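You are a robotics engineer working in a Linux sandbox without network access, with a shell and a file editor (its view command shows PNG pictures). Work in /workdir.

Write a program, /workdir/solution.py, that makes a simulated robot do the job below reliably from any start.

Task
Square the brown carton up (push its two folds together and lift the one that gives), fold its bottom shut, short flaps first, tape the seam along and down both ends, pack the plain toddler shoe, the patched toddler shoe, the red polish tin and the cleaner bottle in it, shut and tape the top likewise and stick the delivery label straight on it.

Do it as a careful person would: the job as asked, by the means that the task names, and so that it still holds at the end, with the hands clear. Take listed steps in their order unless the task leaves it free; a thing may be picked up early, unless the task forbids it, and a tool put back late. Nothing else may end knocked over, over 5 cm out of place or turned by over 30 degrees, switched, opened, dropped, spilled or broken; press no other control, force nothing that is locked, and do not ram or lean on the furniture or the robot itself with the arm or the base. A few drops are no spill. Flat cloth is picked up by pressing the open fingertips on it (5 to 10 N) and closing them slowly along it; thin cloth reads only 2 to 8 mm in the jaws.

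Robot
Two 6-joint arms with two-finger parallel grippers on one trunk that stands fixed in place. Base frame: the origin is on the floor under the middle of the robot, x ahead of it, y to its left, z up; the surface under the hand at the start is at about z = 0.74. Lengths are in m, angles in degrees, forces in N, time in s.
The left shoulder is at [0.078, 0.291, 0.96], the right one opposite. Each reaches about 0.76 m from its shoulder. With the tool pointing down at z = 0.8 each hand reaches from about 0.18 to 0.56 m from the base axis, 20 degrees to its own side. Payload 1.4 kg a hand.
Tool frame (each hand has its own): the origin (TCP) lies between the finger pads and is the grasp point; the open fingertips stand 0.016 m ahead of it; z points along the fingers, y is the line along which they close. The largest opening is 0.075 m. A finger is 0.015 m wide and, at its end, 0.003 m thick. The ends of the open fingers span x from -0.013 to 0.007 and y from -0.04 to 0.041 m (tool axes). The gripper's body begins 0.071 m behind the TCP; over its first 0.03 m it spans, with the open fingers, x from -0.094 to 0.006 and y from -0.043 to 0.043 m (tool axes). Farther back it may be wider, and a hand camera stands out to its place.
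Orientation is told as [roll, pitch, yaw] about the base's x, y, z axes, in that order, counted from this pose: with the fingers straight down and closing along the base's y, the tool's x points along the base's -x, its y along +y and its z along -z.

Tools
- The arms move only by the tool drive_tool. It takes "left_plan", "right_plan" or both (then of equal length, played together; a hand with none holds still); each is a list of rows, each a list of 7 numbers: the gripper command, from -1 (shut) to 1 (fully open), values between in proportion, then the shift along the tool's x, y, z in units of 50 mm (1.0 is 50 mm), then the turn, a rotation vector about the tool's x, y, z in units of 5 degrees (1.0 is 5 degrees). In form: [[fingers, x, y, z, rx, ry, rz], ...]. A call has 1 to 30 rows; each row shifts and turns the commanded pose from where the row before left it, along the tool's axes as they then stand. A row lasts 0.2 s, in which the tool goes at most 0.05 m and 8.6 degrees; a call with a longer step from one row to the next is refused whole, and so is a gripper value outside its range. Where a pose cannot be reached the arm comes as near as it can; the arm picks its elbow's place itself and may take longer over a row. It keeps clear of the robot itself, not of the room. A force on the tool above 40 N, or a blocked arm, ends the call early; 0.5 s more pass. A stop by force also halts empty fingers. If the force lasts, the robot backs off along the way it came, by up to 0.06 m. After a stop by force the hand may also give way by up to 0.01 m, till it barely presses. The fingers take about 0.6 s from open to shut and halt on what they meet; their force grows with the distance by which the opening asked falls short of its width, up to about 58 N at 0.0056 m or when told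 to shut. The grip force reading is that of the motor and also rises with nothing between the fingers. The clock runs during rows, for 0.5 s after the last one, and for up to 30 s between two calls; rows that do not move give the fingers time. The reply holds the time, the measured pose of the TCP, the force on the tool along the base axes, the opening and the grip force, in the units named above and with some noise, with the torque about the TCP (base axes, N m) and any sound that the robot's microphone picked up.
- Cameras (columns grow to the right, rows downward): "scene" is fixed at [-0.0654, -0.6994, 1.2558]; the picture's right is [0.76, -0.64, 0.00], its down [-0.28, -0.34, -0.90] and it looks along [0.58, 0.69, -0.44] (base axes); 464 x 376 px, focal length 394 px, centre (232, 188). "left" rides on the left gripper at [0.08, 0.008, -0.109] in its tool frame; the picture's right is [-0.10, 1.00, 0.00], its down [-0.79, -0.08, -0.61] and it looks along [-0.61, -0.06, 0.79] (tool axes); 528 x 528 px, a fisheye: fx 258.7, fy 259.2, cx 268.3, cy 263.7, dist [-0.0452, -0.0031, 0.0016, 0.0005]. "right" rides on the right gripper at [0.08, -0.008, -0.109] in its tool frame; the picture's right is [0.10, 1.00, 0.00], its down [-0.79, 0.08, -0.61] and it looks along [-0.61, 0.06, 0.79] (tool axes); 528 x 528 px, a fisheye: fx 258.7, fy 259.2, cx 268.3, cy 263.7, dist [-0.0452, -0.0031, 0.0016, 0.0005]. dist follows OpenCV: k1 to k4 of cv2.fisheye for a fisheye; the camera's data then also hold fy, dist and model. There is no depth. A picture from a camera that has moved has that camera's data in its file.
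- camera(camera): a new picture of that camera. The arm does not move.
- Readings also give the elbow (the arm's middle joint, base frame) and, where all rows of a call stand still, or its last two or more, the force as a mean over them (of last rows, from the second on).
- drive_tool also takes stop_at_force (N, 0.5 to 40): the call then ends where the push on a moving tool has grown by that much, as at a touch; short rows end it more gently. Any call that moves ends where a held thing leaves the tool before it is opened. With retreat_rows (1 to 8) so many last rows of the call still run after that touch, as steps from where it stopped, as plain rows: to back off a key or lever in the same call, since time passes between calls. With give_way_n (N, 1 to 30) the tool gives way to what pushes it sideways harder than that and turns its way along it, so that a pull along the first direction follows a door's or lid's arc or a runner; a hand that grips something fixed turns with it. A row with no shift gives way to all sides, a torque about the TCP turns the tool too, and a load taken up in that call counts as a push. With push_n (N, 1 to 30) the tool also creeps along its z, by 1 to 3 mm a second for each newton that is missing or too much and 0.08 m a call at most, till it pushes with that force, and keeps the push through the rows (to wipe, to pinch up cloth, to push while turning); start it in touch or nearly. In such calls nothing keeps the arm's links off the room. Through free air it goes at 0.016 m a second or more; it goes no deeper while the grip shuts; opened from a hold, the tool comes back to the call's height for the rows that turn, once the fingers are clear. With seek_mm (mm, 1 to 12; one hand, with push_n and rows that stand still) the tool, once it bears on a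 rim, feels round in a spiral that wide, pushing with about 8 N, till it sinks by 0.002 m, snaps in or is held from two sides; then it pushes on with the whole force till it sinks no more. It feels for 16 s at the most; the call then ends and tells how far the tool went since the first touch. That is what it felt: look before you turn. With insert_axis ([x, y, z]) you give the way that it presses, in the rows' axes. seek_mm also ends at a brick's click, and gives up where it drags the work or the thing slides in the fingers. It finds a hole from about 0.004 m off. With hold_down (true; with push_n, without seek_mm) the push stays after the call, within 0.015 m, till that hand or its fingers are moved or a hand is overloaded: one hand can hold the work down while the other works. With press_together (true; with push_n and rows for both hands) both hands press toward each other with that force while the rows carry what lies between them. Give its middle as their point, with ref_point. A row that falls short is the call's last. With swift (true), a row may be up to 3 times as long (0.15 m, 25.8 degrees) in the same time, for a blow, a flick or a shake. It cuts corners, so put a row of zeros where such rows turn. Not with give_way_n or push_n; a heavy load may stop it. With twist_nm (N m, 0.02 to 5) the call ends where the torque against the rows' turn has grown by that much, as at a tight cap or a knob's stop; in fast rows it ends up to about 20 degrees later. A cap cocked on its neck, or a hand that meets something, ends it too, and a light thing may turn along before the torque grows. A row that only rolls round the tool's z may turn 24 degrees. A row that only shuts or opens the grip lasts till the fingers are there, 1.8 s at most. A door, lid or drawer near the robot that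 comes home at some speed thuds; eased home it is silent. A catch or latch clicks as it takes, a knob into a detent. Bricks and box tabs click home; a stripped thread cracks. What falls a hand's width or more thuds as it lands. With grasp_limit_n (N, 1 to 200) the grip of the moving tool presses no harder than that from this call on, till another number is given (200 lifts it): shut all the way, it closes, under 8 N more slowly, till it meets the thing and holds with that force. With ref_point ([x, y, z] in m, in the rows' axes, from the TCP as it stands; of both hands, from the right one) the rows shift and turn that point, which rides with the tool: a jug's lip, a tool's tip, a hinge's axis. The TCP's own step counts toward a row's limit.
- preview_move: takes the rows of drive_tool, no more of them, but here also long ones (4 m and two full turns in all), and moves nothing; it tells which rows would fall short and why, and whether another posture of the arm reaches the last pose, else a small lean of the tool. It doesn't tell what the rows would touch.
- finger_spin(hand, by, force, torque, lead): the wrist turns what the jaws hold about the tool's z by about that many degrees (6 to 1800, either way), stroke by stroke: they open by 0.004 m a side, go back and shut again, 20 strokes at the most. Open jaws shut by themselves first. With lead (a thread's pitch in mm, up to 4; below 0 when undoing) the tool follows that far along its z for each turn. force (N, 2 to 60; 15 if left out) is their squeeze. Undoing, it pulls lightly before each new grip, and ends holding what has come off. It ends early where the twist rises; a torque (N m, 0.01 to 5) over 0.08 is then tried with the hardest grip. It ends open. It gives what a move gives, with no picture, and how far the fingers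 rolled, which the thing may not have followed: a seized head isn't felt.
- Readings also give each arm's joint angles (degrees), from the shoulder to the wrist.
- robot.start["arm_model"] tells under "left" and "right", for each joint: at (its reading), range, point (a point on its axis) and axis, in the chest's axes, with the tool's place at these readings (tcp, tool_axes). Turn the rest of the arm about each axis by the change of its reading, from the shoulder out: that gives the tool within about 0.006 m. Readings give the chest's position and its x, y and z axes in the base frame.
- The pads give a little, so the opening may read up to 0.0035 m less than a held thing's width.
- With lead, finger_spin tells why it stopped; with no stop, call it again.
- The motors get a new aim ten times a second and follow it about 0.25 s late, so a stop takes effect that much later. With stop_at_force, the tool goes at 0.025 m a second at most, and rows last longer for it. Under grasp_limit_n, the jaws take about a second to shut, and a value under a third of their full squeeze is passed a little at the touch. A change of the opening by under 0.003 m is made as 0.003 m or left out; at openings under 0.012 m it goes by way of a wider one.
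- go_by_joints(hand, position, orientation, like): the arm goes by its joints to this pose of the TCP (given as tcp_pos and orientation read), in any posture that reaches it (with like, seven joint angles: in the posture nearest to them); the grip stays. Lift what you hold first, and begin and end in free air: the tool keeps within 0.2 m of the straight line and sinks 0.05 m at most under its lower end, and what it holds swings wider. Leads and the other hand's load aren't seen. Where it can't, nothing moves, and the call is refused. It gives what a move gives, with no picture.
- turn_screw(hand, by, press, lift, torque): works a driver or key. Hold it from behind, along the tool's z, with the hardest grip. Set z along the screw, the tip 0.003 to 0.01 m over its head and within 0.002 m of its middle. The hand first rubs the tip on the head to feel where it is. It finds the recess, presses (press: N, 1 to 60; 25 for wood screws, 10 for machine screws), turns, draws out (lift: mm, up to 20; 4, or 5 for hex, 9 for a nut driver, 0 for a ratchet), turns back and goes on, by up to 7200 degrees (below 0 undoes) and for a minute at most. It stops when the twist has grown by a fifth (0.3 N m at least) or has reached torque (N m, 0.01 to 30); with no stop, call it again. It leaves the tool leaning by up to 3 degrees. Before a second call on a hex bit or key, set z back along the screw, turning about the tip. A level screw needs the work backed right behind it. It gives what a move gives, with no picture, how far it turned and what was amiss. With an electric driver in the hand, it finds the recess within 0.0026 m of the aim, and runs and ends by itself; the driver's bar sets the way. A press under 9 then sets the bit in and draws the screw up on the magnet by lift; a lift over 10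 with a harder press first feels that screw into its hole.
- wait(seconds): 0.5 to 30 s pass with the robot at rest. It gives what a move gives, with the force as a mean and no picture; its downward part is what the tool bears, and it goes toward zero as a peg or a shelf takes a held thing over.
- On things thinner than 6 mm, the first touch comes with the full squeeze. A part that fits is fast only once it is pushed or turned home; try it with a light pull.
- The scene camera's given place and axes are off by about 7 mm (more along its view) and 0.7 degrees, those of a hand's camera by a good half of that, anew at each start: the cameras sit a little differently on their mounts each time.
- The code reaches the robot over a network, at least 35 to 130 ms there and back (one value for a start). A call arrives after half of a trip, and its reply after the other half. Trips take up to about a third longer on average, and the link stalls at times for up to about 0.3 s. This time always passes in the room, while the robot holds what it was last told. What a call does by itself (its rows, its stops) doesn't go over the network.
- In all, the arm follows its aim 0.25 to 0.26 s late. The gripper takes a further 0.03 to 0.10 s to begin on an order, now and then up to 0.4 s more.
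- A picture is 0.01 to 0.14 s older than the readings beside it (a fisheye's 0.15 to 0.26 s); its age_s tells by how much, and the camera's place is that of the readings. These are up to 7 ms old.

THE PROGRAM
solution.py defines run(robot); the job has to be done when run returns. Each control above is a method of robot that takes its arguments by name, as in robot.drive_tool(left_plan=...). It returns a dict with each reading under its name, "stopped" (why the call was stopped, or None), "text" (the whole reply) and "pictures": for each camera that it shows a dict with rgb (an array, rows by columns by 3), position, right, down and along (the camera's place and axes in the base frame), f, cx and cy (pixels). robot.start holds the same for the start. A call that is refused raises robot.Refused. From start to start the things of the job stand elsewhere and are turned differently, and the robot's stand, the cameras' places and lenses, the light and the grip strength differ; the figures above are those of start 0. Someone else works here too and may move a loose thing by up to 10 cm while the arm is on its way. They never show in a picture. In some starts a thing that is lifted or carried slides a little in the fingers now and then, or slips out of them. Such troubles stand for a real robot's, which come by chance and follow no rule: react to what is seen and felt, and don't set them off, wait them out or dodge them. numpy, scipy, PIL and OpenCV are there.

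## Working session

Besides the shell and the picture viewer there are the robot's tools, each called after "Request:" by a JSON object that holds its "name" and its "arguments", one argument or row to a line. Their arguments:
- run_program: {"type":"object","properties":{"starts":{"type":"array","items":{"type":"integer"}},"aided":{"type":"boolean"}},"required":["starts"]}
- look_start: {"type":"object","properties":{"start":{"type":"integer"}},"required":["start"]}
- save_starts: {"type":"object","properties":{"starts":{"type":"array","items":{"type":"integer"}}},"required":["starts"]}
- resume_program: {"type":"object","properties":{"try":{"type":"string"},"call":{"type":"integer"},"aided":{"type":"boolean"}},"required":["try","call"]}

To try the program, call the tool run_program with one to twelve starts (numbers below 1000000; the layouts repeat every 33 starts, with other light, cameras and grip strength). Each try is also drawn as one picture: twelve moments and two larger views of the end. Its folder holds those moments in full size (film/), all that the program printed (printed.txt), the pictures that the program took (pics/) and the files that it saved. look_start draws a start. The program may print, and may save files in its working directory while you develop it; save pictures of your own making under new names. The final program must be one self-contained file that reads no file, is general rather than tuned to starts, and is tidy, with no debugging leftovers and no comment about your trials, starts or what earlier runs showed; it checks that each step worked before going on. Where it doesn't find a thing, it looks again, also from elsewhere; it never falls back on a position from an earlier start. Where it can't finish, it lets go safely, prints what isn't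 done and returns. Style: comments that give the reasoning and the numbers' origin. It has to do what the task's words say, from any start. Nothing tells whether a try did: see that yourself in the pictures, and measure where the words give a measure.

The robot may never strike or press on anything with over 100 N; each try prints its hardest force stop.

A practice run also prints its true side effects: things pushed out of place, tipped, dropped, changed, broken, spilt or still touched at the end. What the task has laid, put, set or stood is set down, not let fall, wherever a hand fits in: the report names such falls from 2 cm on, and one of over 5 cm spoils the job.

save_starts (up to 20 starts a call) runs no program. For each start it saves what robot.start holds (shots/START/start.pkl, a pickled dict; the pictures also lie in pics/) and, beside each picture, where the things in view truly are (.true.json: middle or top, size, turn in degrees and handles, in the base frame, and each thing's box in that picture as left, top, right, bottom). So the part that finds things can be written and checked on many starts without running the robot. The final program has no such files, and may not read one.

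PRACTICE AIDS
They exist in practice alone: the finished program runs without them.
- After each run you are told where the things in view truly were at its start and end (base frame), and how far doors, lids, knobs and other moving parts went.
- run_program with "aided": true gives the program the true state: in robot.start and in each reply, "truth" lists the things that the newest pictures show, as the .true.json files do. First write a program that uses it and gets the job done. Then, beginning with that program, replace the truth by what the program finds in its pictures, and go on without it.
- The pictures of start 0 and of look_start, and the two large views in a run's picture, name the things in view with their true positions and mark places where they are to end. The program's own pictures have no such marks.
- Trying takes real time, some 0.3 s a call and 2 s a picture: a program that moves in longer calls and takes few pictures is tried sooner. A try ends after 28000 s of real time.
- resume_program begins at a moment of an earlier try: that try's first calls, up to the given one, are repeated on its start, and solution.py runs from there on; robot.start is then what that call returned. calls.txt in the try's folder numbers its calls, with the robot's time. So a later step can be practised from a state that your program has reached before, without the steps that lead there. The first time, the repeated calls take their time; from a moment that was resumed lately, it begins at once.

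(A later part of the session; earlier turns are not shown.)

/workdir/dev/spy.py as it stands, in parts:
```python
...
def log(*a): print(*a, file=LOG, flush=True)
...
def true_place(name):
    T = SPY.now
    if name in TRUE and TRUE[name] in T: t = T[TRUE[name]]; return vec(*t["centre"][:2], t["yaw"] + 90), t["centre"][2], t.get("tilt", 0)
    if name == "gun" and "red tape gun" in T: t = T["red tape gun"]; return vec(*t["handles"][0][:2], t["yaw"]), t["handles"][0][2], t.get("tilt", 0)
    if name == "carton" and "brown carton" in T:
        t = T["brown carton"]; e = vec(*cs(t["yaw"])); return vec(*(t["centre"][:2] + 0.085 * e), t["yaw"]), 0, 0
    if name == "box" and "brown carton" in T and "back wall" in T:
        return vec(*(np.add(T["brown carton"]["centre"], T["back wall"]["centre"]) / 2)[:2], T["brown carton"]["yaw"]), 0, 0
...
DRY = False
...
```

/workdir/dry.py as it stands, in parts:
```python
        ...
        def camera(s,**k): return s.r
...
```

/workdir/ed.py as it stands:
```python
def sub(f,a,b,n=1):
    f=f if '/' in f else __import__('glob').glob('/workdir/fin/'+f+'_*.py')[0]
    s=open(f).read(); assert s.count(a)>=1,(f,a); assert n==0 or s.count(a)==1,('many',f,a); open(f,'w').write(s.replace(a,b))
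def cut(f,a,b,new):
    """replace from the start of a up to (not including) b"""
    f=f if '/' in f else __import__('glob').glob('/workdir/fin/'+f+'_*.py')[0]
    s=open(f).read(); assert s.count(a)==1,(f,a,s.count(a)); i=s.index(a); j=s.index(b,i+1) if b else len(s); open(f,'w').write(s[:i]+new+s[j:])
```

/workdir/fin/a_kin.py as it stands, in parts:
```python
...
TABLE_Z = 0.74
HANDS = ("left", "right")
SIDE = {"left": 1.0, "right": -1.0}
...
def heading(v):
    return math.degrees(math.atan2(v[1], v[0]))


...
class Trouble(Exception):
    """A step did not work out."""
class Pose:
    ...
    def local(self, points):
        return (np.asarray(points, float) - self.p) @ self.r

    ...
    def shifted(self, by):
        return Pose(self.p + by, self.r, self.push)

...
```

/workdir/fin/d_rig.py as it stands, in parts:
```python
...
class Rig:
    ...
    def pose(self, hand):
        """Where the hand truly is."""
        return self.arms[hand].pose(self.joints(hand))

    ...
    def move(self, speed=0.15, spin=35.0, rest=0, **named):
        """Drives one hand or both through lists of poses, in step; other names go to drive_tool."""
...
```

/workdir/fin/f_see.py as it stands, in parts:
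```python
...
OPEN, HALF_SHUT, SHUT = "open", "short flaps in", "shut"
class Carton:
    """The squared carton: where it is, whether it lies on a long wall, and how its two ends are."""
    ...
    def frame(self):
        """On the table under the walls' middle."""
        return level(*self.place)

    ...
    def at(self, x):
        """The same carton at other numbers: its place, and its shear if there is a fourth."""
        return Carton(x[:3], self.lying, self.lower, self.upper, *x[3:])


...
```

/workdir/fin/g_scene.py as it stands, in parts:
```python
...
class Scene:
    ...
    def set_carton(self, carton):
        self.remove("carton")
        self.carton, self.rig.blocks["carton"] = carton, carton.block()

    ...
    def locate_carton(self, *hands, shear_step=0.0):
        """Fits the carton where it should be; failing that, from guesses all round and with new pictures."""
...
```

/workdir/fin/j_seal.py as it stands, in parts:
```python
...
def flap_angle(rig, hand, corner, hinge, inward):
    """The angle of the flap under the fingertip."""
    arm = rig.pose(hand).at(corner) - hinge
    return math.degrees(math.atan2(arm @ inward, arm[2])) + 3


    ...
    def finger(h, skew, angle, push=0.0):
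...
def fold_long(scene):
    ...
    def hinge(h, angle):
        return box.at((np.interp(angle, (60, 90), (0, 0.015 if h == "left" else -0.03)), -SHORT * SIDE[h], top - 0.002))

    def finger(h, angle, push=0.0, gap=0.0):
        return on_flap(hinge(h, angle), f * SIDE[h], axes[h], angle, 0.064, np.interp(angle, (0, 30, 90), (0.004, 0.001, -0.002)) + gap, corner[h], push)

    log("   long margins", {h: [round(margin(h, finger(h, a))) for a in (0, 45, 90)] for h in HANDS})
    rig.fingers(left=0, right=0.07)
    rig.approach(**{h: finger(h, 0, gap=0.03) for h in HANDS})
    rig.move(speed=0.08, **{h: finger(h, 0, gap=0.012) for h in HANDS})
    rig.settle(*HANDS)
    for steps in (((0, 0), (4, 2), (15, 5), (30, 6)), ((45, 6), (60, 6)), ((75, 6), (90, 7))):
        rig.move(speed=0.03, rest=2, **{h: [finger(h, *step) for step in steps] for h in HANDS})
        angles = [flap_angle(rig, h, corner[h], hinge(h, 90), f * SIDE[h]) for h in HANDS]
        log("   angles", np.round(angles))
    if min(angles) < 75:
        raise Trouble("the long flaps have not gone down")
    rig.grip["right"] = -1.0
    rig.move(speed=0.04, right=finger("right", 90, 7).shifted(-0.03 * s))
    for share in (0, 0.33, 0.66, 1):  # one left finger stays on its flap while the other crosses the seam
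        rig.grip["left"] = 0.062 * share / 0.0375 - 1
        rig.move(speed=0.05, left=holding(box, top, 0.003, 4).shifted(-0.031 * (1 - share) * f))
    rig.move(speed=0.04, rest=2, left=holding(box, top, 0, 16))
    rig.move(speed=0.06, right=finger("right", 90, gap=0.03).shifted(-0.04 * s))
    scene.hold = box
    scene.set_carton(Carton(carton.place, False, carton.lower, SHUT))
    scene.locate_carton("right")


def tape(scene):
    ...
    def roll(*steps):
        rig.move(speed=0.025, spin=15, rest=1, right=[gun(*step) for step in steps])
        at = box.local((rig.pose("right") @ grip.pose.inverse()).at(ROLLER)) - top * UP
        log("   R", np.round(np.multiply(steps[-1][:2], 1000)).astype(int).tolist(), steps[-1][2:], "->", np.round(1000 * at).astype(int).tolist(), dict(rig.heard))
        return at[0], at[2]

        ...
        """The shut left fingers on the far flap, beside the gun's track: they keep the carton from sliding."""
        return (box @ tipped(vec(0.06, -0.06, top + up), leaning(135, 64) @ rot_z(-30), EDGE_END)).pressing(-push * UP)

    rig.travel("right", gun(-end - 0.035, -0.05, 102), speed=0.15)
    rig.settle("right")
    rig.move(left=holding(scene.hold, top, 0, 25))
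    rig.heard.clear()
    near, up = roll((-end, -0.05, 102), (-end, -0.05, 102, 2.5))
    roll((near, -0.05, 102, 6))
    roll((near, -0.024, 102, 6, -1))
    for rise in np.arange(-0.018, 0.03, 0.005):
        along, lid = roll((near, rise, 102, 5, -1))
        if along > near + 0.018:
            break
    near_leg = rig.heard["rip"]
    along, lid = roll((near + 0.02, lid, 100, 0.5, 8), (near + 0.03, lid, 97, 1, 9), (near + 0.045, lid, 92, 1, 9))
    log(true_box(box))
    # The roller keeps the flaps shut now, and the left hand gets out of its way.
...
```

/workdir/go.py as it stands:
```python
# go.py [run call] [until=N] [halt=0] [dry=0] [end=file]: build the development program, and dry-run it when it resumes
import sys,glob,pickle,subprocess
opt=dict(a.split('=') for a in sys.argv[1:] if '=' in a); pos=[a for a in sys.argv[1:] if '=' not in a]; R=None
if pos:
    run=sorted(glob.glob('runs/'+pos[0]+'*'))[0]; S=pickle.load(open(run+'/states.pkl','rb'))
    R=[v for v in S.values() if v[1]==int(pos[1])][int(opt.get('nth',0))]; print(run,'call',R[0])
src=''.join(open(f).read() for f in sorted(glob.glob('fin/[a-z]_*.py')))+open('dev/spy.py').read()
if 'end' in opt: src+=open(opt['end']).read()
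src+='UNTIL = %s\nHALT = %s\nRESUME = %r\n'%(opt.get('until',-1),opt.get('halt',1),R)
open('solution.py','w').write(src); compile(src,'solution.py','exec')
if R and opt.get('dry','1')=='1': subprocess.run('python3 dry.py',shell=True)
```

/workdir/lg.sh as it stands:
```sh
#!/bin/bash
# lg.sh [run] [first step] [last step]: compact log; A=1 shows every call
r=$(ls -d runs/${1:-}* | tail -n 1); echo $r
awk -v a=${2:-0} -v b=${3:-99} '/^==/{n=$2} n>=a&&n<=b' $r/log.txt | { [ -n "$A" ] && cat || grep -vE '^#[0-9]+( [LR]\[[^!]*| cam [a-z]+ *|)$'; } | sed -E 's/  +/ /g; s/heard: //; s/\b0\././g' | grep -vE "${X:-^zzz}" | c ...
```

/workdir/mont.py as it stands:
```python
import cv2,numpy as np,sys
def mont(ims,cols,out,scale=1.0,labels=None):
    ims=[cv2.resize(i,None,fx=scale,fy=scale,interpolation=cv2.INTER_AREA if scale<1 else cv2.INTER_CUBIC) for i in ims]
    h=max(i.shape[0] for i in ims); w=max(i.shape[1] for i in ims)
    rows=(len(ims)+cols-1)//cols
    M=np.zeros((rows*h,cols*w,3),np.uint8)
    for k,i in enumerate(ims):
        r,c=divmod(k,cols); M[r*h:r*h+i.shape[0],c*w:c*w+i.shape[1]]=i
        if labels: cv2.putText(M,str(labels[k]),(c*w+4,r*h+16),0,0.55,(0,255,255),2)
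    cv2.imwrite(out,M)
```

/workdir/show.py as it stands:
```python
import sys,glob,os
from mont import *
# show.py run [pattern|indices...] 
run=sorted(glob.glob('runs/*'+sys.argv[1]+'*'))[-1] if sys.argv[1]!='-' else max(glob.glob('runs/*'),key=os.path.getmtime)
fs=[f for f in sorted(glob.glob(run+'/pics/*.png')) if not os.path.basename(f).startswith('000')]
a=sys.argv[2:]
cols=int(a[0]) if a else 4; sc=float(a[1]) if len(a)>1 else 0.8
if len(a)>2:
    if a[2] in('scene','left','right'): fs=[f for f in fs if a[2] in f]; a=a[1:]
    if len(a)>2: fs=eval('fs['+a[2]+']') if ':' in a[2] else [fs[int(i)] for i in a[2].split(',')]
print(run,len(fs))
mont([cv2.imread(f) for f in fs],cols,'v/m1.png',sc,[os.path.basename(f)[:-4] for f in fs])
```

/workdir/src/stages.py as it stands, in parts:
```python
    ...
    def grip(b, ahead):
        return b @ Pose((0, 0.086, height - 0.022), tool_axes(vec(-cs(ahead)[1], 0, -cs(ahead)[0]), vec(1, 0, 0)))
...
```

```bash
cd /workdir; for s in 0 1 2 3 4 5; do grep -hE "calibrate|card|clutter|edge .*ends" runs/091_start$s/log.txt | sed -E 's/  +/ /g; s/\b0\././g' | cut -c1-150 | tr '\n' '|'; echo; done; X='^#|watch' ./lg.sh 091_start5 2 9 | cut -c1-150 | tail -50
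```

```text
calibrate 1505 [220 186 229 250 167 192 157 270 192 125 136 79 92 85 95 284 110 141] miss .35 play .68 errors .59| card .77 -.41 .0| clutter [ .47 -.77] [.05 .05]| clutter [ .8 -.78] [.08 .22]| clutter [ .83 -.61] [.04 .03]| clutter [.87 .24] [.28 .08]| edge .255 ends [-.825 .42 ]|
calibrate 1154 [188 61 191 232 185 138 171 213 191 187 41 63 66 49 35 208 69 20] miss .38 play .59 errors .78| card .67 -.47 -.08| clutter [ .5 -.84] [.07 .08]| clutter [ .65 -.47] [.03 .04]| clutter [ .81 -.84] [.07 .21]| clutter [ .76 -.5 ] [.04 .1 ]| clutter [ .87 -.66] [.09 .06]| clutter [.88 .19] [.07 .26]| edge .265 ends [-.875 .375]|
calibrate 1380 [199 249 194 182 9 224 172 188 86 136 0 155 131 140 165 212 128 190] miss .33 play .55 errors .84| card .615 -.33 .07| clutter [ .43 -.66] [.03 .04]| clutter [ .69 -.67] [.1 .1]| clutter [ .81 -.5 ] [.04 .04]| clutter [.85 .36] [.29 .12]| clutter [ .89 -.49] [.05 .05]| edge .21 ends [-.72 .53]|
calibrate 1607 [ 77 271 208 235 167 179 107 234 203 148 109 146 108 159 182 302 192 187] miss .35 play .59 errors .64| card .735 -.26 .13| clutter [ .44 -.66] [.04 .04]| clutter [ .71 -.68] [.07 .13]| clutter [ .79 -.49] [.03 .03]| clutter [.85 .36] [.29 .12]| clutter [ .82 -.7 ] [.03 .03]| clutter [.89 .14] [.03 .03]| edge .22 ends [-.72 .535]|
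calibrate 1529 [190 235 223 221 191 140 157 209 218 89 105 124 106 142 133 210 207 158] miss .35 play .64 errors .6| card .66 -.25 .13| clutter [ .38 -.66] [.04 .03]| clutter [ .64 -.67] [.08 .07]| clutter [.8 .31] [.38 .16]| edge .17 ends [-.725 .525]|
calibrate 1275 [192 184 234 232 151 83 174 196 212 102 85 106 58 87 86 186 88 94] miss .35 play .7 errors .98| card .64 -.3 .12| clutter [ .37 -.72] [.05 .04]| clutter [ .63 -.73] [.09 .09]| clutter [ .73 -.56] [.03 .04]| clutter [.8 .29] [.29 .13]| clutter [ .79 -.76] [.03 .06]| edge .155 ends [-.78 .475]|
 carton .430 -.168 89 off -10 1 -1 shear 3 q0.99
== 5 stand it bottom up call 142 t268 cpu21
 best stand the carton up -8 1.56
 carton .406 -.166 108 off -6 5 -1 shear 0 q0.90
== 6 fold the short bottom flaps call 158 t300 cpu23
 best reach the short flaps 0 1.83
 best reach the short flaps 10 1.41
 carton .407 -.165 108 off -7 3 -0 shear 0 q0.89
== 7 bring it between the hands call 187 t356 cpu23
 best reach the near flap 0 1.1
 carton .421 -.108 133 off -9 6 2 shear 0 q0.96
== 8 fold the long bottom flaps call 203 t380 cpu24
 long margins {'left': [33, 37, 43], 'right': [50, 51, 51]}
 angles [22. 21.]
 angles [71. 62.]
 angles [107. 104.]
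 carton .414 -.052 157 off -8 2 -1 shear 0 q1.03
== 9 tape the bottom call 224 t412 cpu24
 search gun .208 -.690 29 off -11 -0 -0 q0.74
 search gun .211 -.690 29 off -8 -0 -0 q0.86
 R [-132, -50] (102, 2.5) -> [-114, 3, -52] {}
 R [-114, -50] (102, 6) -> [-73, 9, -47] {}
 R [-114, -24] (102, 6, -1) -> [-73, 8, -21] {}
 R [-114, -18] (102, 5, -1) -> [-74, 8, -14] {}
 R [-69, -14] (92, 1, 9) -> [-69, 8, -28] {}
wall [64, 78, 141] y176 t90
 R [105, -28] (48, 1, 8) -> [38, 49, 1] {}
 R [115, 1] (45, 1, 7) -> [59, 41, 19] {}
 R [120, 1] (45, 1, 7) -> [61, 43, 20] {}
 R [125, 1] (45, 1, 7) -> [64, 45, 21] {}
 R [130, 1] (45, 1, 7) -> [67, 48, 22] {}
 R [135, 1] (45, 1, 7) -> [69, 50, 23] {}
 R [140, 1] (45, 1, 7) -> [72, 52, 24] {}
 R [145, 1] (45, 1, 7) -> [74, 55, 25] {}
 R [150, 1] (45, 1, 7) -> [77, 57, 25] {}
 R [155, 1] (45, 1, 7) -> [80, 59, 27] {}
 R [160, 1] (45, 1, 7) -> [83, 61, 28] {}
 R [165, 1] (45, 1, 7) -> [87, 63, 28] {}
 R [170, 1] (45, 1, 7) -> [90, 68, 28] {}
 R [175, 1] (45, 1, 7) -> [92, 71, 28] {}
 R [180, 1] (45, 1, 7) -> [95, 74, 27] {}
 R [185, 1] (45, 1, 7) -> [101, 75, 26] {}
 R [190, 1] (45, 1, 7) -> [178, 7, 1] {}
 R [178, -19] (36, -2) -> [167, -7, 6] {}
 R [167, -19] (35, -6.5) -> [139, 7, 9] {}
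 R [167, -63] (35, -6.5, 1) -> [133, 2, -18] {}
 R [167, -63] (54, -5) -> [136, -2, -40] {}
 R [204, -58] (50,) -> [185, -9, -33] {}
 tape 0 0 {} False wall [198, 8, 141] y134 t90
TROUBLE the strip of tape is not whole | tape
```

View /workdir/runs/091_start0/film.png

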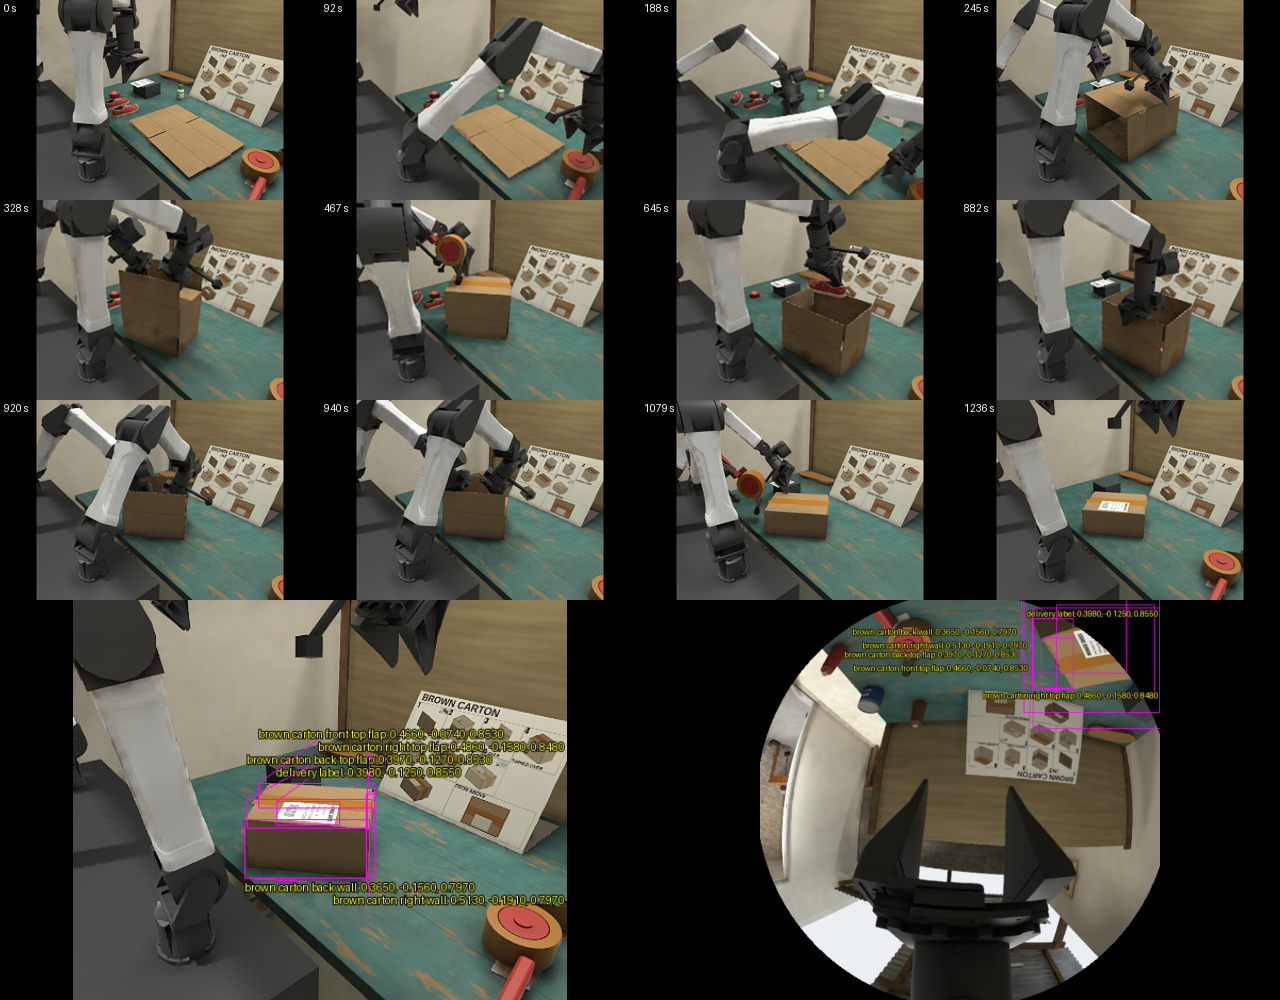

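```bash
cd /workdir && A=1 ./lg.sh 091_start5 8 8 | cut -c1-170; for r in 091_start0 091_start1; do grep -hE "angles|^   carton|== (7|8|9|18|19|20) " runs/$r/log.txt | grep -A5 -B1 -E "== (8|19) " | grep -vE "^--|== " | sed -E 's/  +/ /g; s/\b0\././g' | tr '\n' '|'; echo; done; grep -h "lebf" runs/091_start[015]/log.txt | grep -vE "frbf=9|frbf=8" | sed -E 's/  +/ /g' | cut -c1-90 | tail -12
```

```text
runs/091_start5
== 8 fold the long bottom flaps call 203 t380 cpu24
 long margins {'left': [33, 37, 43], 'right': [50, 51, 51]}
#204 L[379,301,1180] F[0,0,0] o0 e[1,1,0] R[213,-205,1048] F[2,-1,1] o69 e[-2,-1,-1]
#205 R[327,-199,1018] F[-1,0,2] o69 e[1,1,0]
#206 L[509,-11,1018] F[0,0,2] o0 e[-1,1,0]
#207 L[496,-25,1016] F[5,-3,2] o0 e[-1,0,-2] R[338,-186,1016] F[-3,-1,-2] o69 e[-1,1,-2]
#208 L[497,-25,1018] F[0,0,-1] o0 e[-1,-1,-3] R[341,-188,1020] F[-2,0,-2] o69 e[1,0,0]
#209 L[466,-53,1014] F[6,4,5] o0 e[22,8,8] R[362,-159,1004] F[-7,-6,2] o69 e[-17,-8,-15]
 angles [22. 21.]
#210 L[430,-73,980] F[0,0,1] o0 e[3,-1,3] R[388,-138,985] F[-2,-2,0] o69 e[-1,0,-3]
 angles [71. 62.]
#211 L[414,-61,940] F[3,-2,1] o0 e[0,-2,2] R[407,-158,946] F[-2,0,2] o70 e[1,1,1]
 angles [107. 104.]
#212 R[428,-180,944] F[-3,0,-1] o0 e[0,1,-1]
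#213 L[425,-63,955] F[-4,5,-2] o0 e[0,-1,2]
#214 L[418,-70,954] F[-2,3,-1] o20 e[0,-1,1]
#215 L[412,-74,953] F[1,2,0] o41 e[1,2,-1]
#216 L[406,-80,954] F[0,3,0] o62 e[3,3,0]
#217 L[389,-65,934] F[2,0,3] o62 e[8,-7,8]
#218 R[449,-182,986] F[-1,0,-3] o0 e[-1,0,-2]
#219 R[257,-182,1049] F[2,1,1] o0 e[1,0,0]
#221 cam right babf=30 lebf=107 lew=91 ribf=89
#222 R[393,-241,996] F[-4,0,-2] o0 e[0,0,-1]
#224 cam right 
 carton .414 -.052 157 off -8 2 -1 shear 0 q1.03
 carton .420 -.112 131 off -7 2 -1 shear 0 q1.00| angles [23. 22.]| angles [54. 57.]| angles [91. 86.]| carton .430 -.118 133 off -4 -2 1 shear 0 q0.98| angles [24. 22.]| angles [55. 59.]| angles [92. 87.]| carton .427 -.110 132 shear 0 q0.98|
 carton .419 -.113 132 off 4 2 1 shear 0 q1.00| angles [26. 24.]| angles [56. 58.]| angles [91. 86.]| carton .431 -.118 134 off 8 -2 2 shear 0 q0.99|
#168 cam scene lebf=50 lew=86 ribf=52
#170 cam scene lebf=91 lew=88 ribf=92
#172 cam scene lebf=119 lew=88 ribf=117
#174 cam scene lebf=145 lew=88 ribf=139
#176 cam scene lebf=151 lew=88 ribf=145
#179 cam scene lebf=94 lew=88 ribf=89
#200 cam right lebf=93 lew=88 ribf=89
#221 cam right babf=30 lebf=107 lew=91 ribf=89
#227 cam right babf=30 lebf=108 lew=91 ribf=89
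#245 cam scene babf=29 lebf=93 lew=89 ribf=90
#273 cam scene babf=-41 frbf=-41 lebf=98 lew=92 ribf=89
#283 cam scene babf=-11 frbf=-18 lebf=93 lew=88 ribf=88
```

```bash
cd /workdir && ls runs/091_start5/pics | tail -14 | tr '\n' ' '; ls runs/091_start5/film; cat > /tmp/m.py <<'E'
import sys; sys.path.insert(0,'/workdir')
from mont import *
import glob
fs=sorted(glob.glob('runs/091_start5/pics/*.png'))
fs=[f for f in fs if 'right' in f][-7:-3]+sorted(glob.glob('runs/091_start5/film/*'))[6:10]
mont([cv2.resize(cv2.imread(f),(400,360)) for f in fs],4,'v/m1.png',0.85,[f.split('/')[-1] for f in fs])
E
rm -f v/m1.png; python3 /tmp/m.py
```

```text
260_right.json 260_right.png 266_right.json 266_right.png 280_scene.json 280_scene.png 310_scene.json 310_scene.png 320_scene.json 320_scene.png 321_left.json 321_left.png 322_right.json 322_right.png 00_0s.png
01_40s.png
02_96s.png
03_138s.png
04_194s.png
05_236s.png
06_276s.png
07_318s.png
08_362s.png
09_449s.png
10_510s.png
11_543s.png
```

View /workdir/v/m1.png

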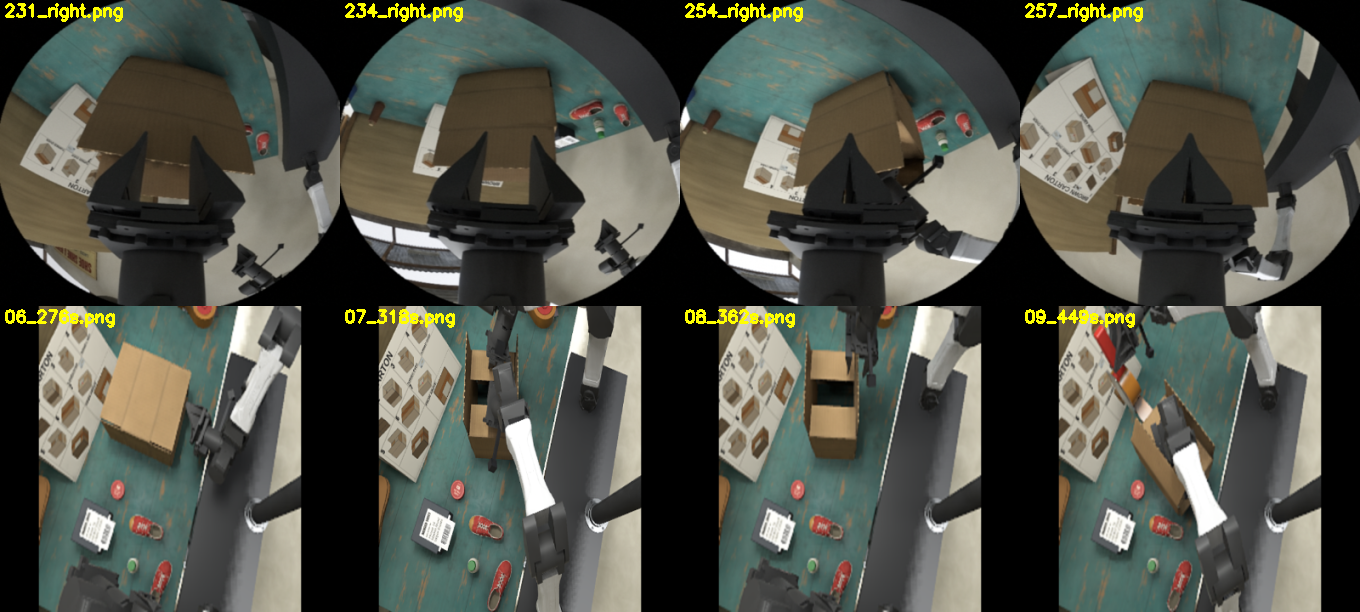

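```bash
cd /workdir && cat >> dev/spy.py <<'E'
def tips(box, **corner):
    rig = SPY.rig
    out = " ".join("%s%s" % (h[0].upper(), np.round(1000 * box.local(rig.pose(h).at(c))).astype(int).tolist()) for h, c in corner.items())
    if not SPY.truth or DRY: return out
    SPY.camera(camera="scene"); t = true_place("box")
    w = SPY.now.get("brown carton")
    return out + (" box %s" % np.round(1000 * box.local((*t[0][:2], TABLE_Z))[:2]).astype(int).tolist() if t else "") + (" y%.1f t%s" % ((w["yaw"] - heading(box.r[:, 0]) + 90) % 180 - 90, w.get("tilt")) if w else "")
E
cp fin/j_seal.py /tmp/j_keep.py; cat > /tmp/e.py <<'E'
import sys; sys.path.insert(0,'/workdir')
from ed import *
sub('j','for steps in (((0, 0), (4, 2), (15, 5), (30, 6)), ((45, 6), (60, 6)), ((75, 6), (90, 7))):','for steps in [[k] for k in ((0, 0), (4, 2), (9, 3.5), (15, 5), (22, 5.5), (30, 6), (37, 6), (45, 6), (60, 6), (75, 6), (90, 7))]:')
sub('j','log("   angles", np.round(angles))','log("   angles", steps[-1], np.round(angles), tips(box, **corner))')
E
python3 /tmp/e.py; python3 go.py 091_start5 8 until=9 dry=0
```

```text
runs/091_start5 call 203
```

Request:
{"name": "resume_program", "arguments": {
  "try": "091_start5",
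  "call": 203,
  "aided": true
}}

```text
start 5: the program ran to its end; ended at 423 s after 40 calls; force stops 0; side effects: parcel left bottom is still touched; parcel front bottom is still touched; picture: runs/092_start5/film.png
truly, at the start (base frame, m): brown carton middle [0.316, -0.095, 0.742], turned -75.0 degrees; plain toddler shoe middle [0.241, 0.279, 0.761], turned 169.0 degrees; brown carton inside top [0.268, -0.108, 0.828], turned -75.0 degrees; patched toddler shoe middle [0.339, 0.152, 0.761], turned -87.0 degrees; red polish tin middle [0.491, 0.035, 0.752], turned 109.0 degrees; cleaner bottle middle [0.351, 0.262, 0.784], turned -148.0 degrees; delivery label middle [0.508, 0.217, 0.815], turned -92.0 degrees; brown carton left wall middle [0.307, -0.061, 0.749], turned to 2.0 degrees (shut 90.0, open 0.0); brown carton left bottom flap middle [0.215, -0.086, 0.749], turned to 0.0 degrees (shut 90.0, open 0.0); brown carton front bottom flap middle [0.221, -0.121, 0.742], turned to 0.0 degrees (shut 90.0, open 0.0); brown carton left top flap middle [0.399, -0.036, 0.749], turned to 0.0 degrees (shut 90.0, open 0.0); brown carton front top flap middle [0.412, -0.069, 0.742], turned to 0.0 degrees (shut 90.0, open 0.0); brown carton back wall middle [0.361, -0.259, 0.752], turned to 178.0 degrees (shut 90.0, open 0.0); brown carton back bottom flap middle [0.266, -0.285, 0.752], turned to 0.0 degrees (shut 90.0, open 0.0); brown carton back top flap middle [0.456, -0.233, 0.752], turned to 0.0 degrees (shut 90.0, open 0.0); label feeder middle [0.534, 0.216, 0.777], turned -92.0 degrees
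truly, at the end (base frame, m): brown carton middle [0.385, -0.141, 0.881], turned -22.0 degrees; plain toddler shoe middle [0.241, 0.279, 0.761], turned 169.0 degrees; patched toddler shoe middle [0.339, 0.152, 0.761], turned -87.0 degrees; red polish tin middle [0.488, 0.088, 0.752], turned -4.0 degrees; cleaner bottle middle [0.351, 0.262, 0.784], turned -148.0 degrees; delivery label middle [0.508, 0.217, 0.815], turned -92.0 degrees; brown carton left bottom flap middle [0.342, -0.029, 0.921], turned to 106.4 degrees (shut 90.0, open 0.0); brown carton back bottom flap middle [0.44, 0.003, 0.975], turned to 27.8 degrees (shut 90.0, open 0.0); brown carton front bottom flap middle [0.387, -0.136, 0.98], turned to 6.6 degrees (shut 90.0, open 0.0); brown carton left wall middle [0.303, -0.014, 0.881], turned to 91.0 degrees (shut 90.0, open 0.0); brown carton right bottom flap middle [0.489, -0.09, 0.934], turned to 88.6 degrees (shut 90.0, open 0.0); brown carton back wall middle [0.448, 0.021, 0.881], turned to 89.0 degrees (shut 90.0, open 0.0); brown carton right wall middle [0.529, -0.106, 0.881], turned to 91.0 degrees (shut 90.0, open 0.0); brown carton front top flap middle [0.385, -0.141, 0.783], turned to -0.3 degrees (shut 90.0, open 0.0); brown carton left top flap middle [0.303, -0.014, 0.787], turned to 0.0 degrees (shut 90.0, open 0.0); brown carton back top flap middle [0.447, 0.02, 0.783], turned to 1.1 degrees (shut 90.0, open 0.0)
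truly, parts that move: brown carton left wall turns from 90 (shut) to 0 (open) degrees: 2 at the start, 2 to 135 on the way, 91 at the end; brown carton left bottom flap turns from 90 (shut) to 0 (open) degrees: 0 at the start, 0 to 153.3 on the way, 106.4 at the end; brown carton front bottom flap turns from 90 (shut) to 0 (open) degrees: 0 at the start, -2.3 to 22.4 on the way, 6.6 at the end; brown carton left top flap turns from 90 (shut) to 0 (open) degrees: 0 at the start, 0 to 0 on the way, 0 at the end; brown carton front top flap turns from 90 (shut) to 0 (open) degrees: 0 at the start, -1 to 2.1 on the way, -0.3 at the end; brown carton back wall turns from 90 (shut) to 0 (open) degrees: 178 at the start, 45 to 178 on the way, 89 at the end; brown carton back bottom flap turns from 90 (shut) to 0 (open) degrees: 0 at the start, -10 to 44.9 on the way, 27.8 at the end; brown carton back top flap turns from 90 (shut) to 0 (open) degrees: 0 at the start, 0 to 8.6 on the way, 1.1 at the end
```

```bash
cd /workdir && ./lg.sh "" 8 8 | cut -c1-130
```

```text
runs/092_start5
== 8 fold the long bottom flaps call 203 t380 cpu1
 long margins {'left': [33, 37, 43], 'right': [50, 51, 51]}
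#210 cam scene lebf=93 lew=88 ribf=89
 angles (0, 0) [-4. -5.] L[1, -92, 261] R[1, 94, 261] box [-11, -3] y-2.0 t90
#212 cam scene babf=4 lebf=93 lew=88 ribf=89
 angles (4, 2) [4. 1.] L[1, -84, 262] R[0, 88, 261] box [-12, -4] y-.0 t90
#214 cam scene babf=8 frbf=7 lebf=93 lew=88 ribf=89
 angles (9, 3.5) [9. 7.] L[1, -78, 262] R[0, 81, 262] box [-13, -6] y-.0 t90
#216 cam scene babf=12 frbf=11 lebf=93 lew=88 ribf=89
 angles (15, 5) [15. 11.] L[1, -71, 260] R[1, 76, 260] box [-12, -6] y-.0 t90
#218 cam scene babf=15 frbf=15 lebf=93 lew=88 ribf=89
 angles (22, 5.5) [18. 16.] L[1, -68, 260] R[1, 72, 254] box [-13, -7] y-.0 t90
#220 cam scene babf=22 frbf=19 lebf=93 lew=88 ribf=89
 angles (30, 6) [24. 22.] L[0, -62, 257] R[4, 68, 246] box [-12, -9] y-.0 t90
#222 cam scene babf=33 batf=5 frbf=21 lebf=93 lew=88 ribf=89
 angles (37, 6) [31. 29.] L[1, -56, 252] R[4, 64, 242] box [-12, -13] y-.0 t90
#224 cam scene babf=45 batf=9 frbf=22 lebf=93 lew=88 ribf=89
 angles (45, 6) [38. 37.] L[2, -52, 245] R[4, 61, 232] box [-12, -18] y-.0 t90
#226 cam scene babf=30 frbf=9 lebf=93 lew=88 ribf=89
 angles (60, 6) [71. 61.] L[13, -24, 221] R[1, 38, 226] box [-12, -53] y-1.0 t90
 angles (75, 6) [93. 82.] L[25, -19, 198] R[-11, 35, 206] box [-13, -60] y-1.0 t90
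#230 cam scene babf=30 frbf=9 lebf=104 lew=88 ribf=89
 angles (90, 7) [109. 107.] L[34, -21, 179] R[-24, 38, 185] box [-12, -61] y-1.0 t90
#240 cam right babf=28 frbf=7 lebf=106 lew=91 ribf=89
 carton .408 -.058 158 off -8 2 -0 shear 0 q1.03
```

```bash
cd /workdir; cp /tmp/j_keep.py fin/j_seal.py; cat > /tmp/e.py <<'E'
import sys; sys.path.insert(0,'/workdir')
from ed import *
cut('j','    for steps in (((0, 0), (4, 2), (15, 5), (30, 6))','    rig.grip["right"] = -1.0','''    rig.move(speed=0.03, **{h: [finger(h, 0), finger(h, 4, 2)] for h in HANDS})
    # A fingertip that sinks has less lever, and pushes the carton away: each is led by what it lags behind its path.
    lead = {h: np.zeros(3) for h in HANDS}
    for angle, push, keep_lead in ((10, 4, 1), (16, 6, 1), (22, 6, 1), (28, 6, 1), (35, 6, 1), (43, 6, 1), (52, 6, 0.9), (63, 6, 0.7), (76, 6, 0.5), (90, 7, 0)):
        rig.move(speed=0.03, rest=1, **{h: finger(h, angle, push).shifted(keep_lead * lead[h]) for h in HANDS})
        for h in HANDS:
            lag = finger(h, angle).at(corner[h]) - rig.pose(h).at(corner[h])
            lead[h] = np.clip(keep_lead * lead[h] + 0.9 * lag, -0.025, 0.025)
        angles = [flap_angle(rig, h, corner[h], hinge(h, 90), f * SIDE[h]) for h in HANDS]
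        log("   angles", angle, np.round(angles), *(np.round(1000 * lead[h] @ box.r) for h in HANDS), tips(box, **corner))
    if max(abs(angle - 88) for angle in angles) > 11:
        raise Trouble("the long flaps have not gone down")
''')
sub('j','''    scene.set_carton(Carton(carton.place, False, carton.lower, SHUT))
    scene.locate_carton("right")
''','''    scene.set_carton(Carton(carton.place, False, carton.lower, SHUT))
    if abs(box.local(scene.locate_carton("right").frame().p)[1]) > 0.02:
        raise Trouble("the carton has slid away under the holding hand")
''')
sub('j','''    roll((near, -0.05, 102, 6))
''','''    if max(abs(near + end), abs(roll((near, -0.05, 102, 6))[0] + end)) > 0.016:
        raise Trouble("the carton does not stand firm against the roller")
''')
E
python3 /tmp/e.py; python3 go.py 091_start5 8 until=10 dry=0; grep -h "watch \[" runs/091_start[015]/log.txt | cut -c1-22 | tr '\n' ' ';  grep -hE "(le[bt]f|ri[bt]f)=1[45]" runs/091_start[015]/log.txt | grep -oE "(le[bt]f|ri[bt]f)=1[0-9][0-9]" | tr '\n' ' '; grep -h " R \[-1[23]., -50\]" runs/091_start[01]/log.txt
```

```text
runs/091_start5 call 203
   watch [15. 15.] [31    watch [29. 29.] [31    watch [51. 51.] [31    watch [90. 90.] [31    watch [116. 119.] [    watch [139. 142.] [    watch [146. 148.] [    watch [150. 151.] [    watch [72. 71.] [31    watch [16. 13.] [49    watch [28. 29.] [49    watch [51. 52.] [49    watch [91. 91.] [49    watch [116. 117.] [    watch [141. 141.] [    watch [143. 148.] [    watch [144. 152.] [    watch [70. 73.] [49    watch [16. 15.] [31    watch [29. 29.] [31    watch [49. 50.] [31    watch [88. 89.] [31    watch [113. 117.] [    watch [139. 139.] [    watch [147. 146.] [    watch [150. 149.] [    watch [71. 71.] [31    watch [17. 13.] [32    watch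 [30. 28.] [32    watch [50. 50.] [32    watch [90. 91.] [33    watch [116. 118.] [    watch [141. 141.] [    watch [147. 148.] [    watch [73. 71.] [33 lebf=141 ribf=139 lebf=148 ribf=146 lebf=152 ribf=148 letf=143 ritf=139 letf=143 ritf=145 letf=144 ritf=150 ribf=144 ribf=147 lebf=145 ribf=139 lebf=151 ribf=145    R [-132, -50] (102, 2.5) -> [-131, 1, -51] {'rip': 1}
   R [-131, -50] (102, 6) -> [-126, 0, -51] {'rip': 1}
   R [-132, -50] (102, 2.5) -> [-133, 1, -52] {}
   R [-133, -50] (102, 6) -> [-131, 2, -51] {'rip': 1}
   R [-132, -50] (102, 2.5) -> [-132, -1, -50] {}
   R [-132, -50] (102, 6) -> [-128, 0, -51] {'rip': 1}
```

Request:
{"name": "resume_program", "arguments": {
  "try": "091_start5",
  "call": 203,
  "aided": true
}}

```text
start 5: the program ran to its end; ended at 546 s after 94 calls; force stops 0; side effects: none; picture: runs/093_start5/film.png
truly, at the start (base frame, m): brown carton middle [0.316, -0.095, 0.742], turned -75.0 degrees; plain toddler shoe middle [0.241, 0.279, 0.761], turned 169.0 degrees; brown carton inside top [0.268, -0.108, 0.828], turned -75.0 degrees; patched toddler shoe middle [0.339, 0.152, 0.761], turned -87.0 degrees; red polish tin middle [0.491, 0.035, 0.752], turned 109.0 degrees; cleaner bottle middle [0.351, 0.262, 0.784], turned -148.0 degrees; delivery label middle [0.508, 0.217, 0.815], turned -92.0 degrees; brown carton left wall middle [0.307, -0.061, 0.749], turned to 2.0 degrees (shut 90.0, open 0.0); brown carton left bottom flap middle [0.215, -0.086, 0.749], turned to 0.0 degrees (shut 90.0, open 0.0); brown carton front bottom flap middle [0.221, -0.121, 0.742], turned to 0.0 degrees (shut 90.0, open 0.0); brown carton left top flap middle [0.399, -0.036, 0.749], turned to 0.0 degrees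 (shut 90.0, open 0.0); brown carton front top flap middle [0.412, -0.069, 0.742], turned to 0.0 degrees (shut 90.0, open 0.0); brown carton back wall middle [0.361, -0.259, 0.752], turned to 178.0 degrees (shut 90.0, open 0.0); brown carton back bottom flap middle [0.266, -0.285, 0.752], turned to 0.0 degrees (shut 90.0, open 0.0); brown carton back top flap middle [0.456, -0.233, 0.752], turned to 0.0 degrees (shut 90.0, open 0.0); label feeder middle [0.534, 0.216, 0.777], turned -92.0 degrees
truly, at the end (base frame, m): brown carton middle [0.379, -0.178, 0.881], turned -47.0 degrees; plain toddler shoe middle [0.241, 0.279, 0.761], turned 169.0 degrees; brown carton inside top [0.442, -0.119, 0.931], turned -47.0 degrees; patched toddler shoe middle [0.339, 0.152, 0.761], turned -87.0 degrees; red polish tin middle [0.488, 0.088, 0.752], turned -4.0 degrees; cleaner bottle middle [0.351, 0.262, 0.784], turned -148.0 degrees; delivery label middle [0.508, 0.217, 0.815], turned -92.0 degrees; red tape gun middle [0.292, -0.63, 0.769], turned 28.0 degrees; cone of thread middle [0.375, -0.71, 0.796], turned -90.0 degrees; shoe tacks can middle [0.625, -0.705, 0.779], turned -90.0 degrees; brown carton left bottom flap middle [0.388, -0.058, 0.931], turned to 93.4 degrees (shut 90.0, open 0.0); label feeder middle [0.534, 0.216, 0.777], turned -92.0 degrees; brown carton left wall middle [0.357, -0.027, 0.881], turned to 92.1 degrees (shut 90.0, open 0.0)
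truly, parts that move: brown carton left wall turns from 90 (shut) to 0 (open) degrees: 2 at the start, 2 to 92.1 on the way, 92.1 at the end; brown carton left bottom flap turns from 90 (shut) to 0 (open) degrees: 0 at the start, 0 to 93.4 on the way, 93.4 at the end; brown carton front bottom flap turns from 90 (shut) to 0 (open) degrees: 0 at the start, -0.2 to 90.3 on the way, 90.2 at the end; brown carton left top flap turns from 90 (shut) to 0 (open) degrees: 0 at the start, 0 to 0 on the way, 0 at the end; brown carton front top flap turns from 90 (shut) to 0 (open) degrees: 0 at the start, -1.1 to 1.1 on the way, 1.1 at the end; brown carton back wall turns from 90 (shut) to 0 (open) degrees: 178 at the start, 87.9 to 178 on the way, 87.9 at the end; brown carton back bottom flap turns from 90 (shut) to 0 (open) degrees: 0 at the start, -1.4 to 90.3 on the way, 90.3 at the end; brown carton back top flap turns from 90 (shut) to 0 (open) degrees: 0 at the start, 0 to 5.3 on the way, 1.8 at the end
```

```bash
cd /workdir && X='^#[0-9]+ [LR].*!(rip|snap|, )*$|^ R ' ./lg.sh "" 8 9 | sed 's/lebf.*//' | cut -c1-130
```

```text
runs/093_start5
== 8 fold the long bottom flaps call 203 t380 cpu1
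 long margins {'left': [33, 37, 43], 'right': [50, 51, 51]}
#211 cam scene babf=9 frbf=8 
 angles 10 [11. 7.] [-1. -5. -.] [ . -. .] L[1, -75, 261] R[0, 81, 261] box [-12, -5] y-.0 t90
#213 cam scene babf=11 frbf=12 
 angles 16 [14. 13.] [-2. -5. -.] [-1. -1. -.] L[1, -73, 260] R[1, 74, 261] box [-11, -7] y-.0 t90
#215 cam scene babf=14 frbf=15 
 angles 22 [16. 17.] [-2. -1. -.] [-1. -4. 3.] L[0, -71, 259] R[0, 70, 255] box [-12, -8] y-.0 t90
#217 cam scene babf=20 frbf=22 
 angles 28 [22. 25.] [-2. 3. -1.] [-1. -7. 4.] L[-1, -65, 256] R[0, 62, 255] box [-13, -9] y-.0 t90
#219 cam scene babf=30 frbf=31 
 angles 35 [31. 34.] [-1. 6. -1.] [-1. -7. 5.] L[-1, -55, 252] R[0, 53, 251] box [-13, -9] y-.0 t90
#221 cam scene babf=40 frbf=40 
 angles 43 [41. 42.] [-. 8. -1.] [-1. -9. 6.] L[-1, -47, 247] R[0, 46, 246] box [-12, -8] y-.0 t90
#223 cam scene babf=49 frbf=50 
 angles 52 [50. 51.] [-1. 9. -1.] [ -1. -10. 6.] L[0, -39, 240] R[0, 39, 239] box [-13, -8] y-.0 t90
#225 cam scene babf=65 batf=3 frbf=65 
 angles 63 [64. 63.] [-1. 3. -2.] [-2. -8. 5.] L[2, -25, 230] R[-1, 31, 228] box [-13, -10] y-.0 t90
#227 cam scene babf=81 batf=5 frbf=81 
 angles 76 [79. 76.] [-4. -. 1.] [-4. -5. 2.] L[12, -22, 212] R[-13, 25, 216] box [-18, -13] y-.0 t90
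#229 cam scene babf=90 batf=4 frbf=90 
 angles 90 [90. 85.] [-1. 1. -1.] [ 1. 4. -7.] L[16, -22, 200] R[-31, 16, 206] box [-19, -12] y-.0 t90
#239 cam right babf=90 batf=3 frbf=90 
 carton .436 -.116 133 off -5 -0 0 shear 0 q0.98
== 9 tape the bottom call 242 t421 cpu1
#245 cam right babf=90 frbf=90 
 search gun .208 -.690 29 off -11 -0 -0 q0.74
 search gun .211 -.690 29 off -8 -0 -0 q0.87

#288 cam scene babf=90 batf=4 frbf=90 
 tape 4 11 {'rip': 17, 'snap': 1} True wall [-6, 82, 141] y180 t90
```

```bash
cd /workdir && X='^#|watch|^ R|angles' ./lg.sh 091_start1 2 2 | cut -c1-130;  A=1 ./lg.sh 091_start1 13 13 | sed -E 's/cam (left|right|scene) .*/cam/' | cut -c1-150; rm -f v/m1.png; python3 show.py 091_start1 3 0.8 left -3:
```

```text
runs/091_start1
== 2 put the goods aside call 74 t120 cpu19
 best reach the left fold 0 1
 best reach the left fold 0 1
 search patched shoe .390 .020 -2 off 5 -4 -2 q0.51
 best carry the patched shoe 1
 search patched shoe .392 .022 -1 off 7 -2 0 q0.55
 search tin .561 -.001 0 off 6 -4 0 q0.88
 best carry the tin 1
 search tin .563 -.001 0 off 8 -4 0 q1.04
runs/091_start1
== 13 pack the patched shoe call 382 t722 cpu34
#383 R[363,-350,1174] F[-2,0,-4] o16 e[1,0,-1]
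#384 L[326,218,857] F[0,0,1] o22 e[0,-1,-1]
#386 cam
 search patched shoe .341 .215 21 off 6 -3 -2 q0.48
 best carry the patched shoe 1
#387 L[326,218,857] F[-2,1,0] o29 e[0,-1,-2]
#388 L[293,194,832] F[2,-1,-1] o29 e[-2,1,-3]
#389 L[294,193,834] F[-1,1,-1] o29 e[-2,1,-3]
#391 cam
 search patched shoe .342 .215 21 off 7 -3 -2 q0.56
#392 L[299,185,777] F[1,0,1] o29 e[-1,0,0]
#393 L[298,186,776] F[-3,1,0] o3 e[-2,1,-1] !stops so far: 1, the hardest at 40 N !stopped in row 6 (left hand): the force on the tool passed its limi
TROUBLE a move was stopped: stopped in row 6 (left hand): the force on the tool passed its limit at 40 N (the readings are from after the stop); the c
#394 cam
#395 cam
#396 cam
runs/091_start1 3
```

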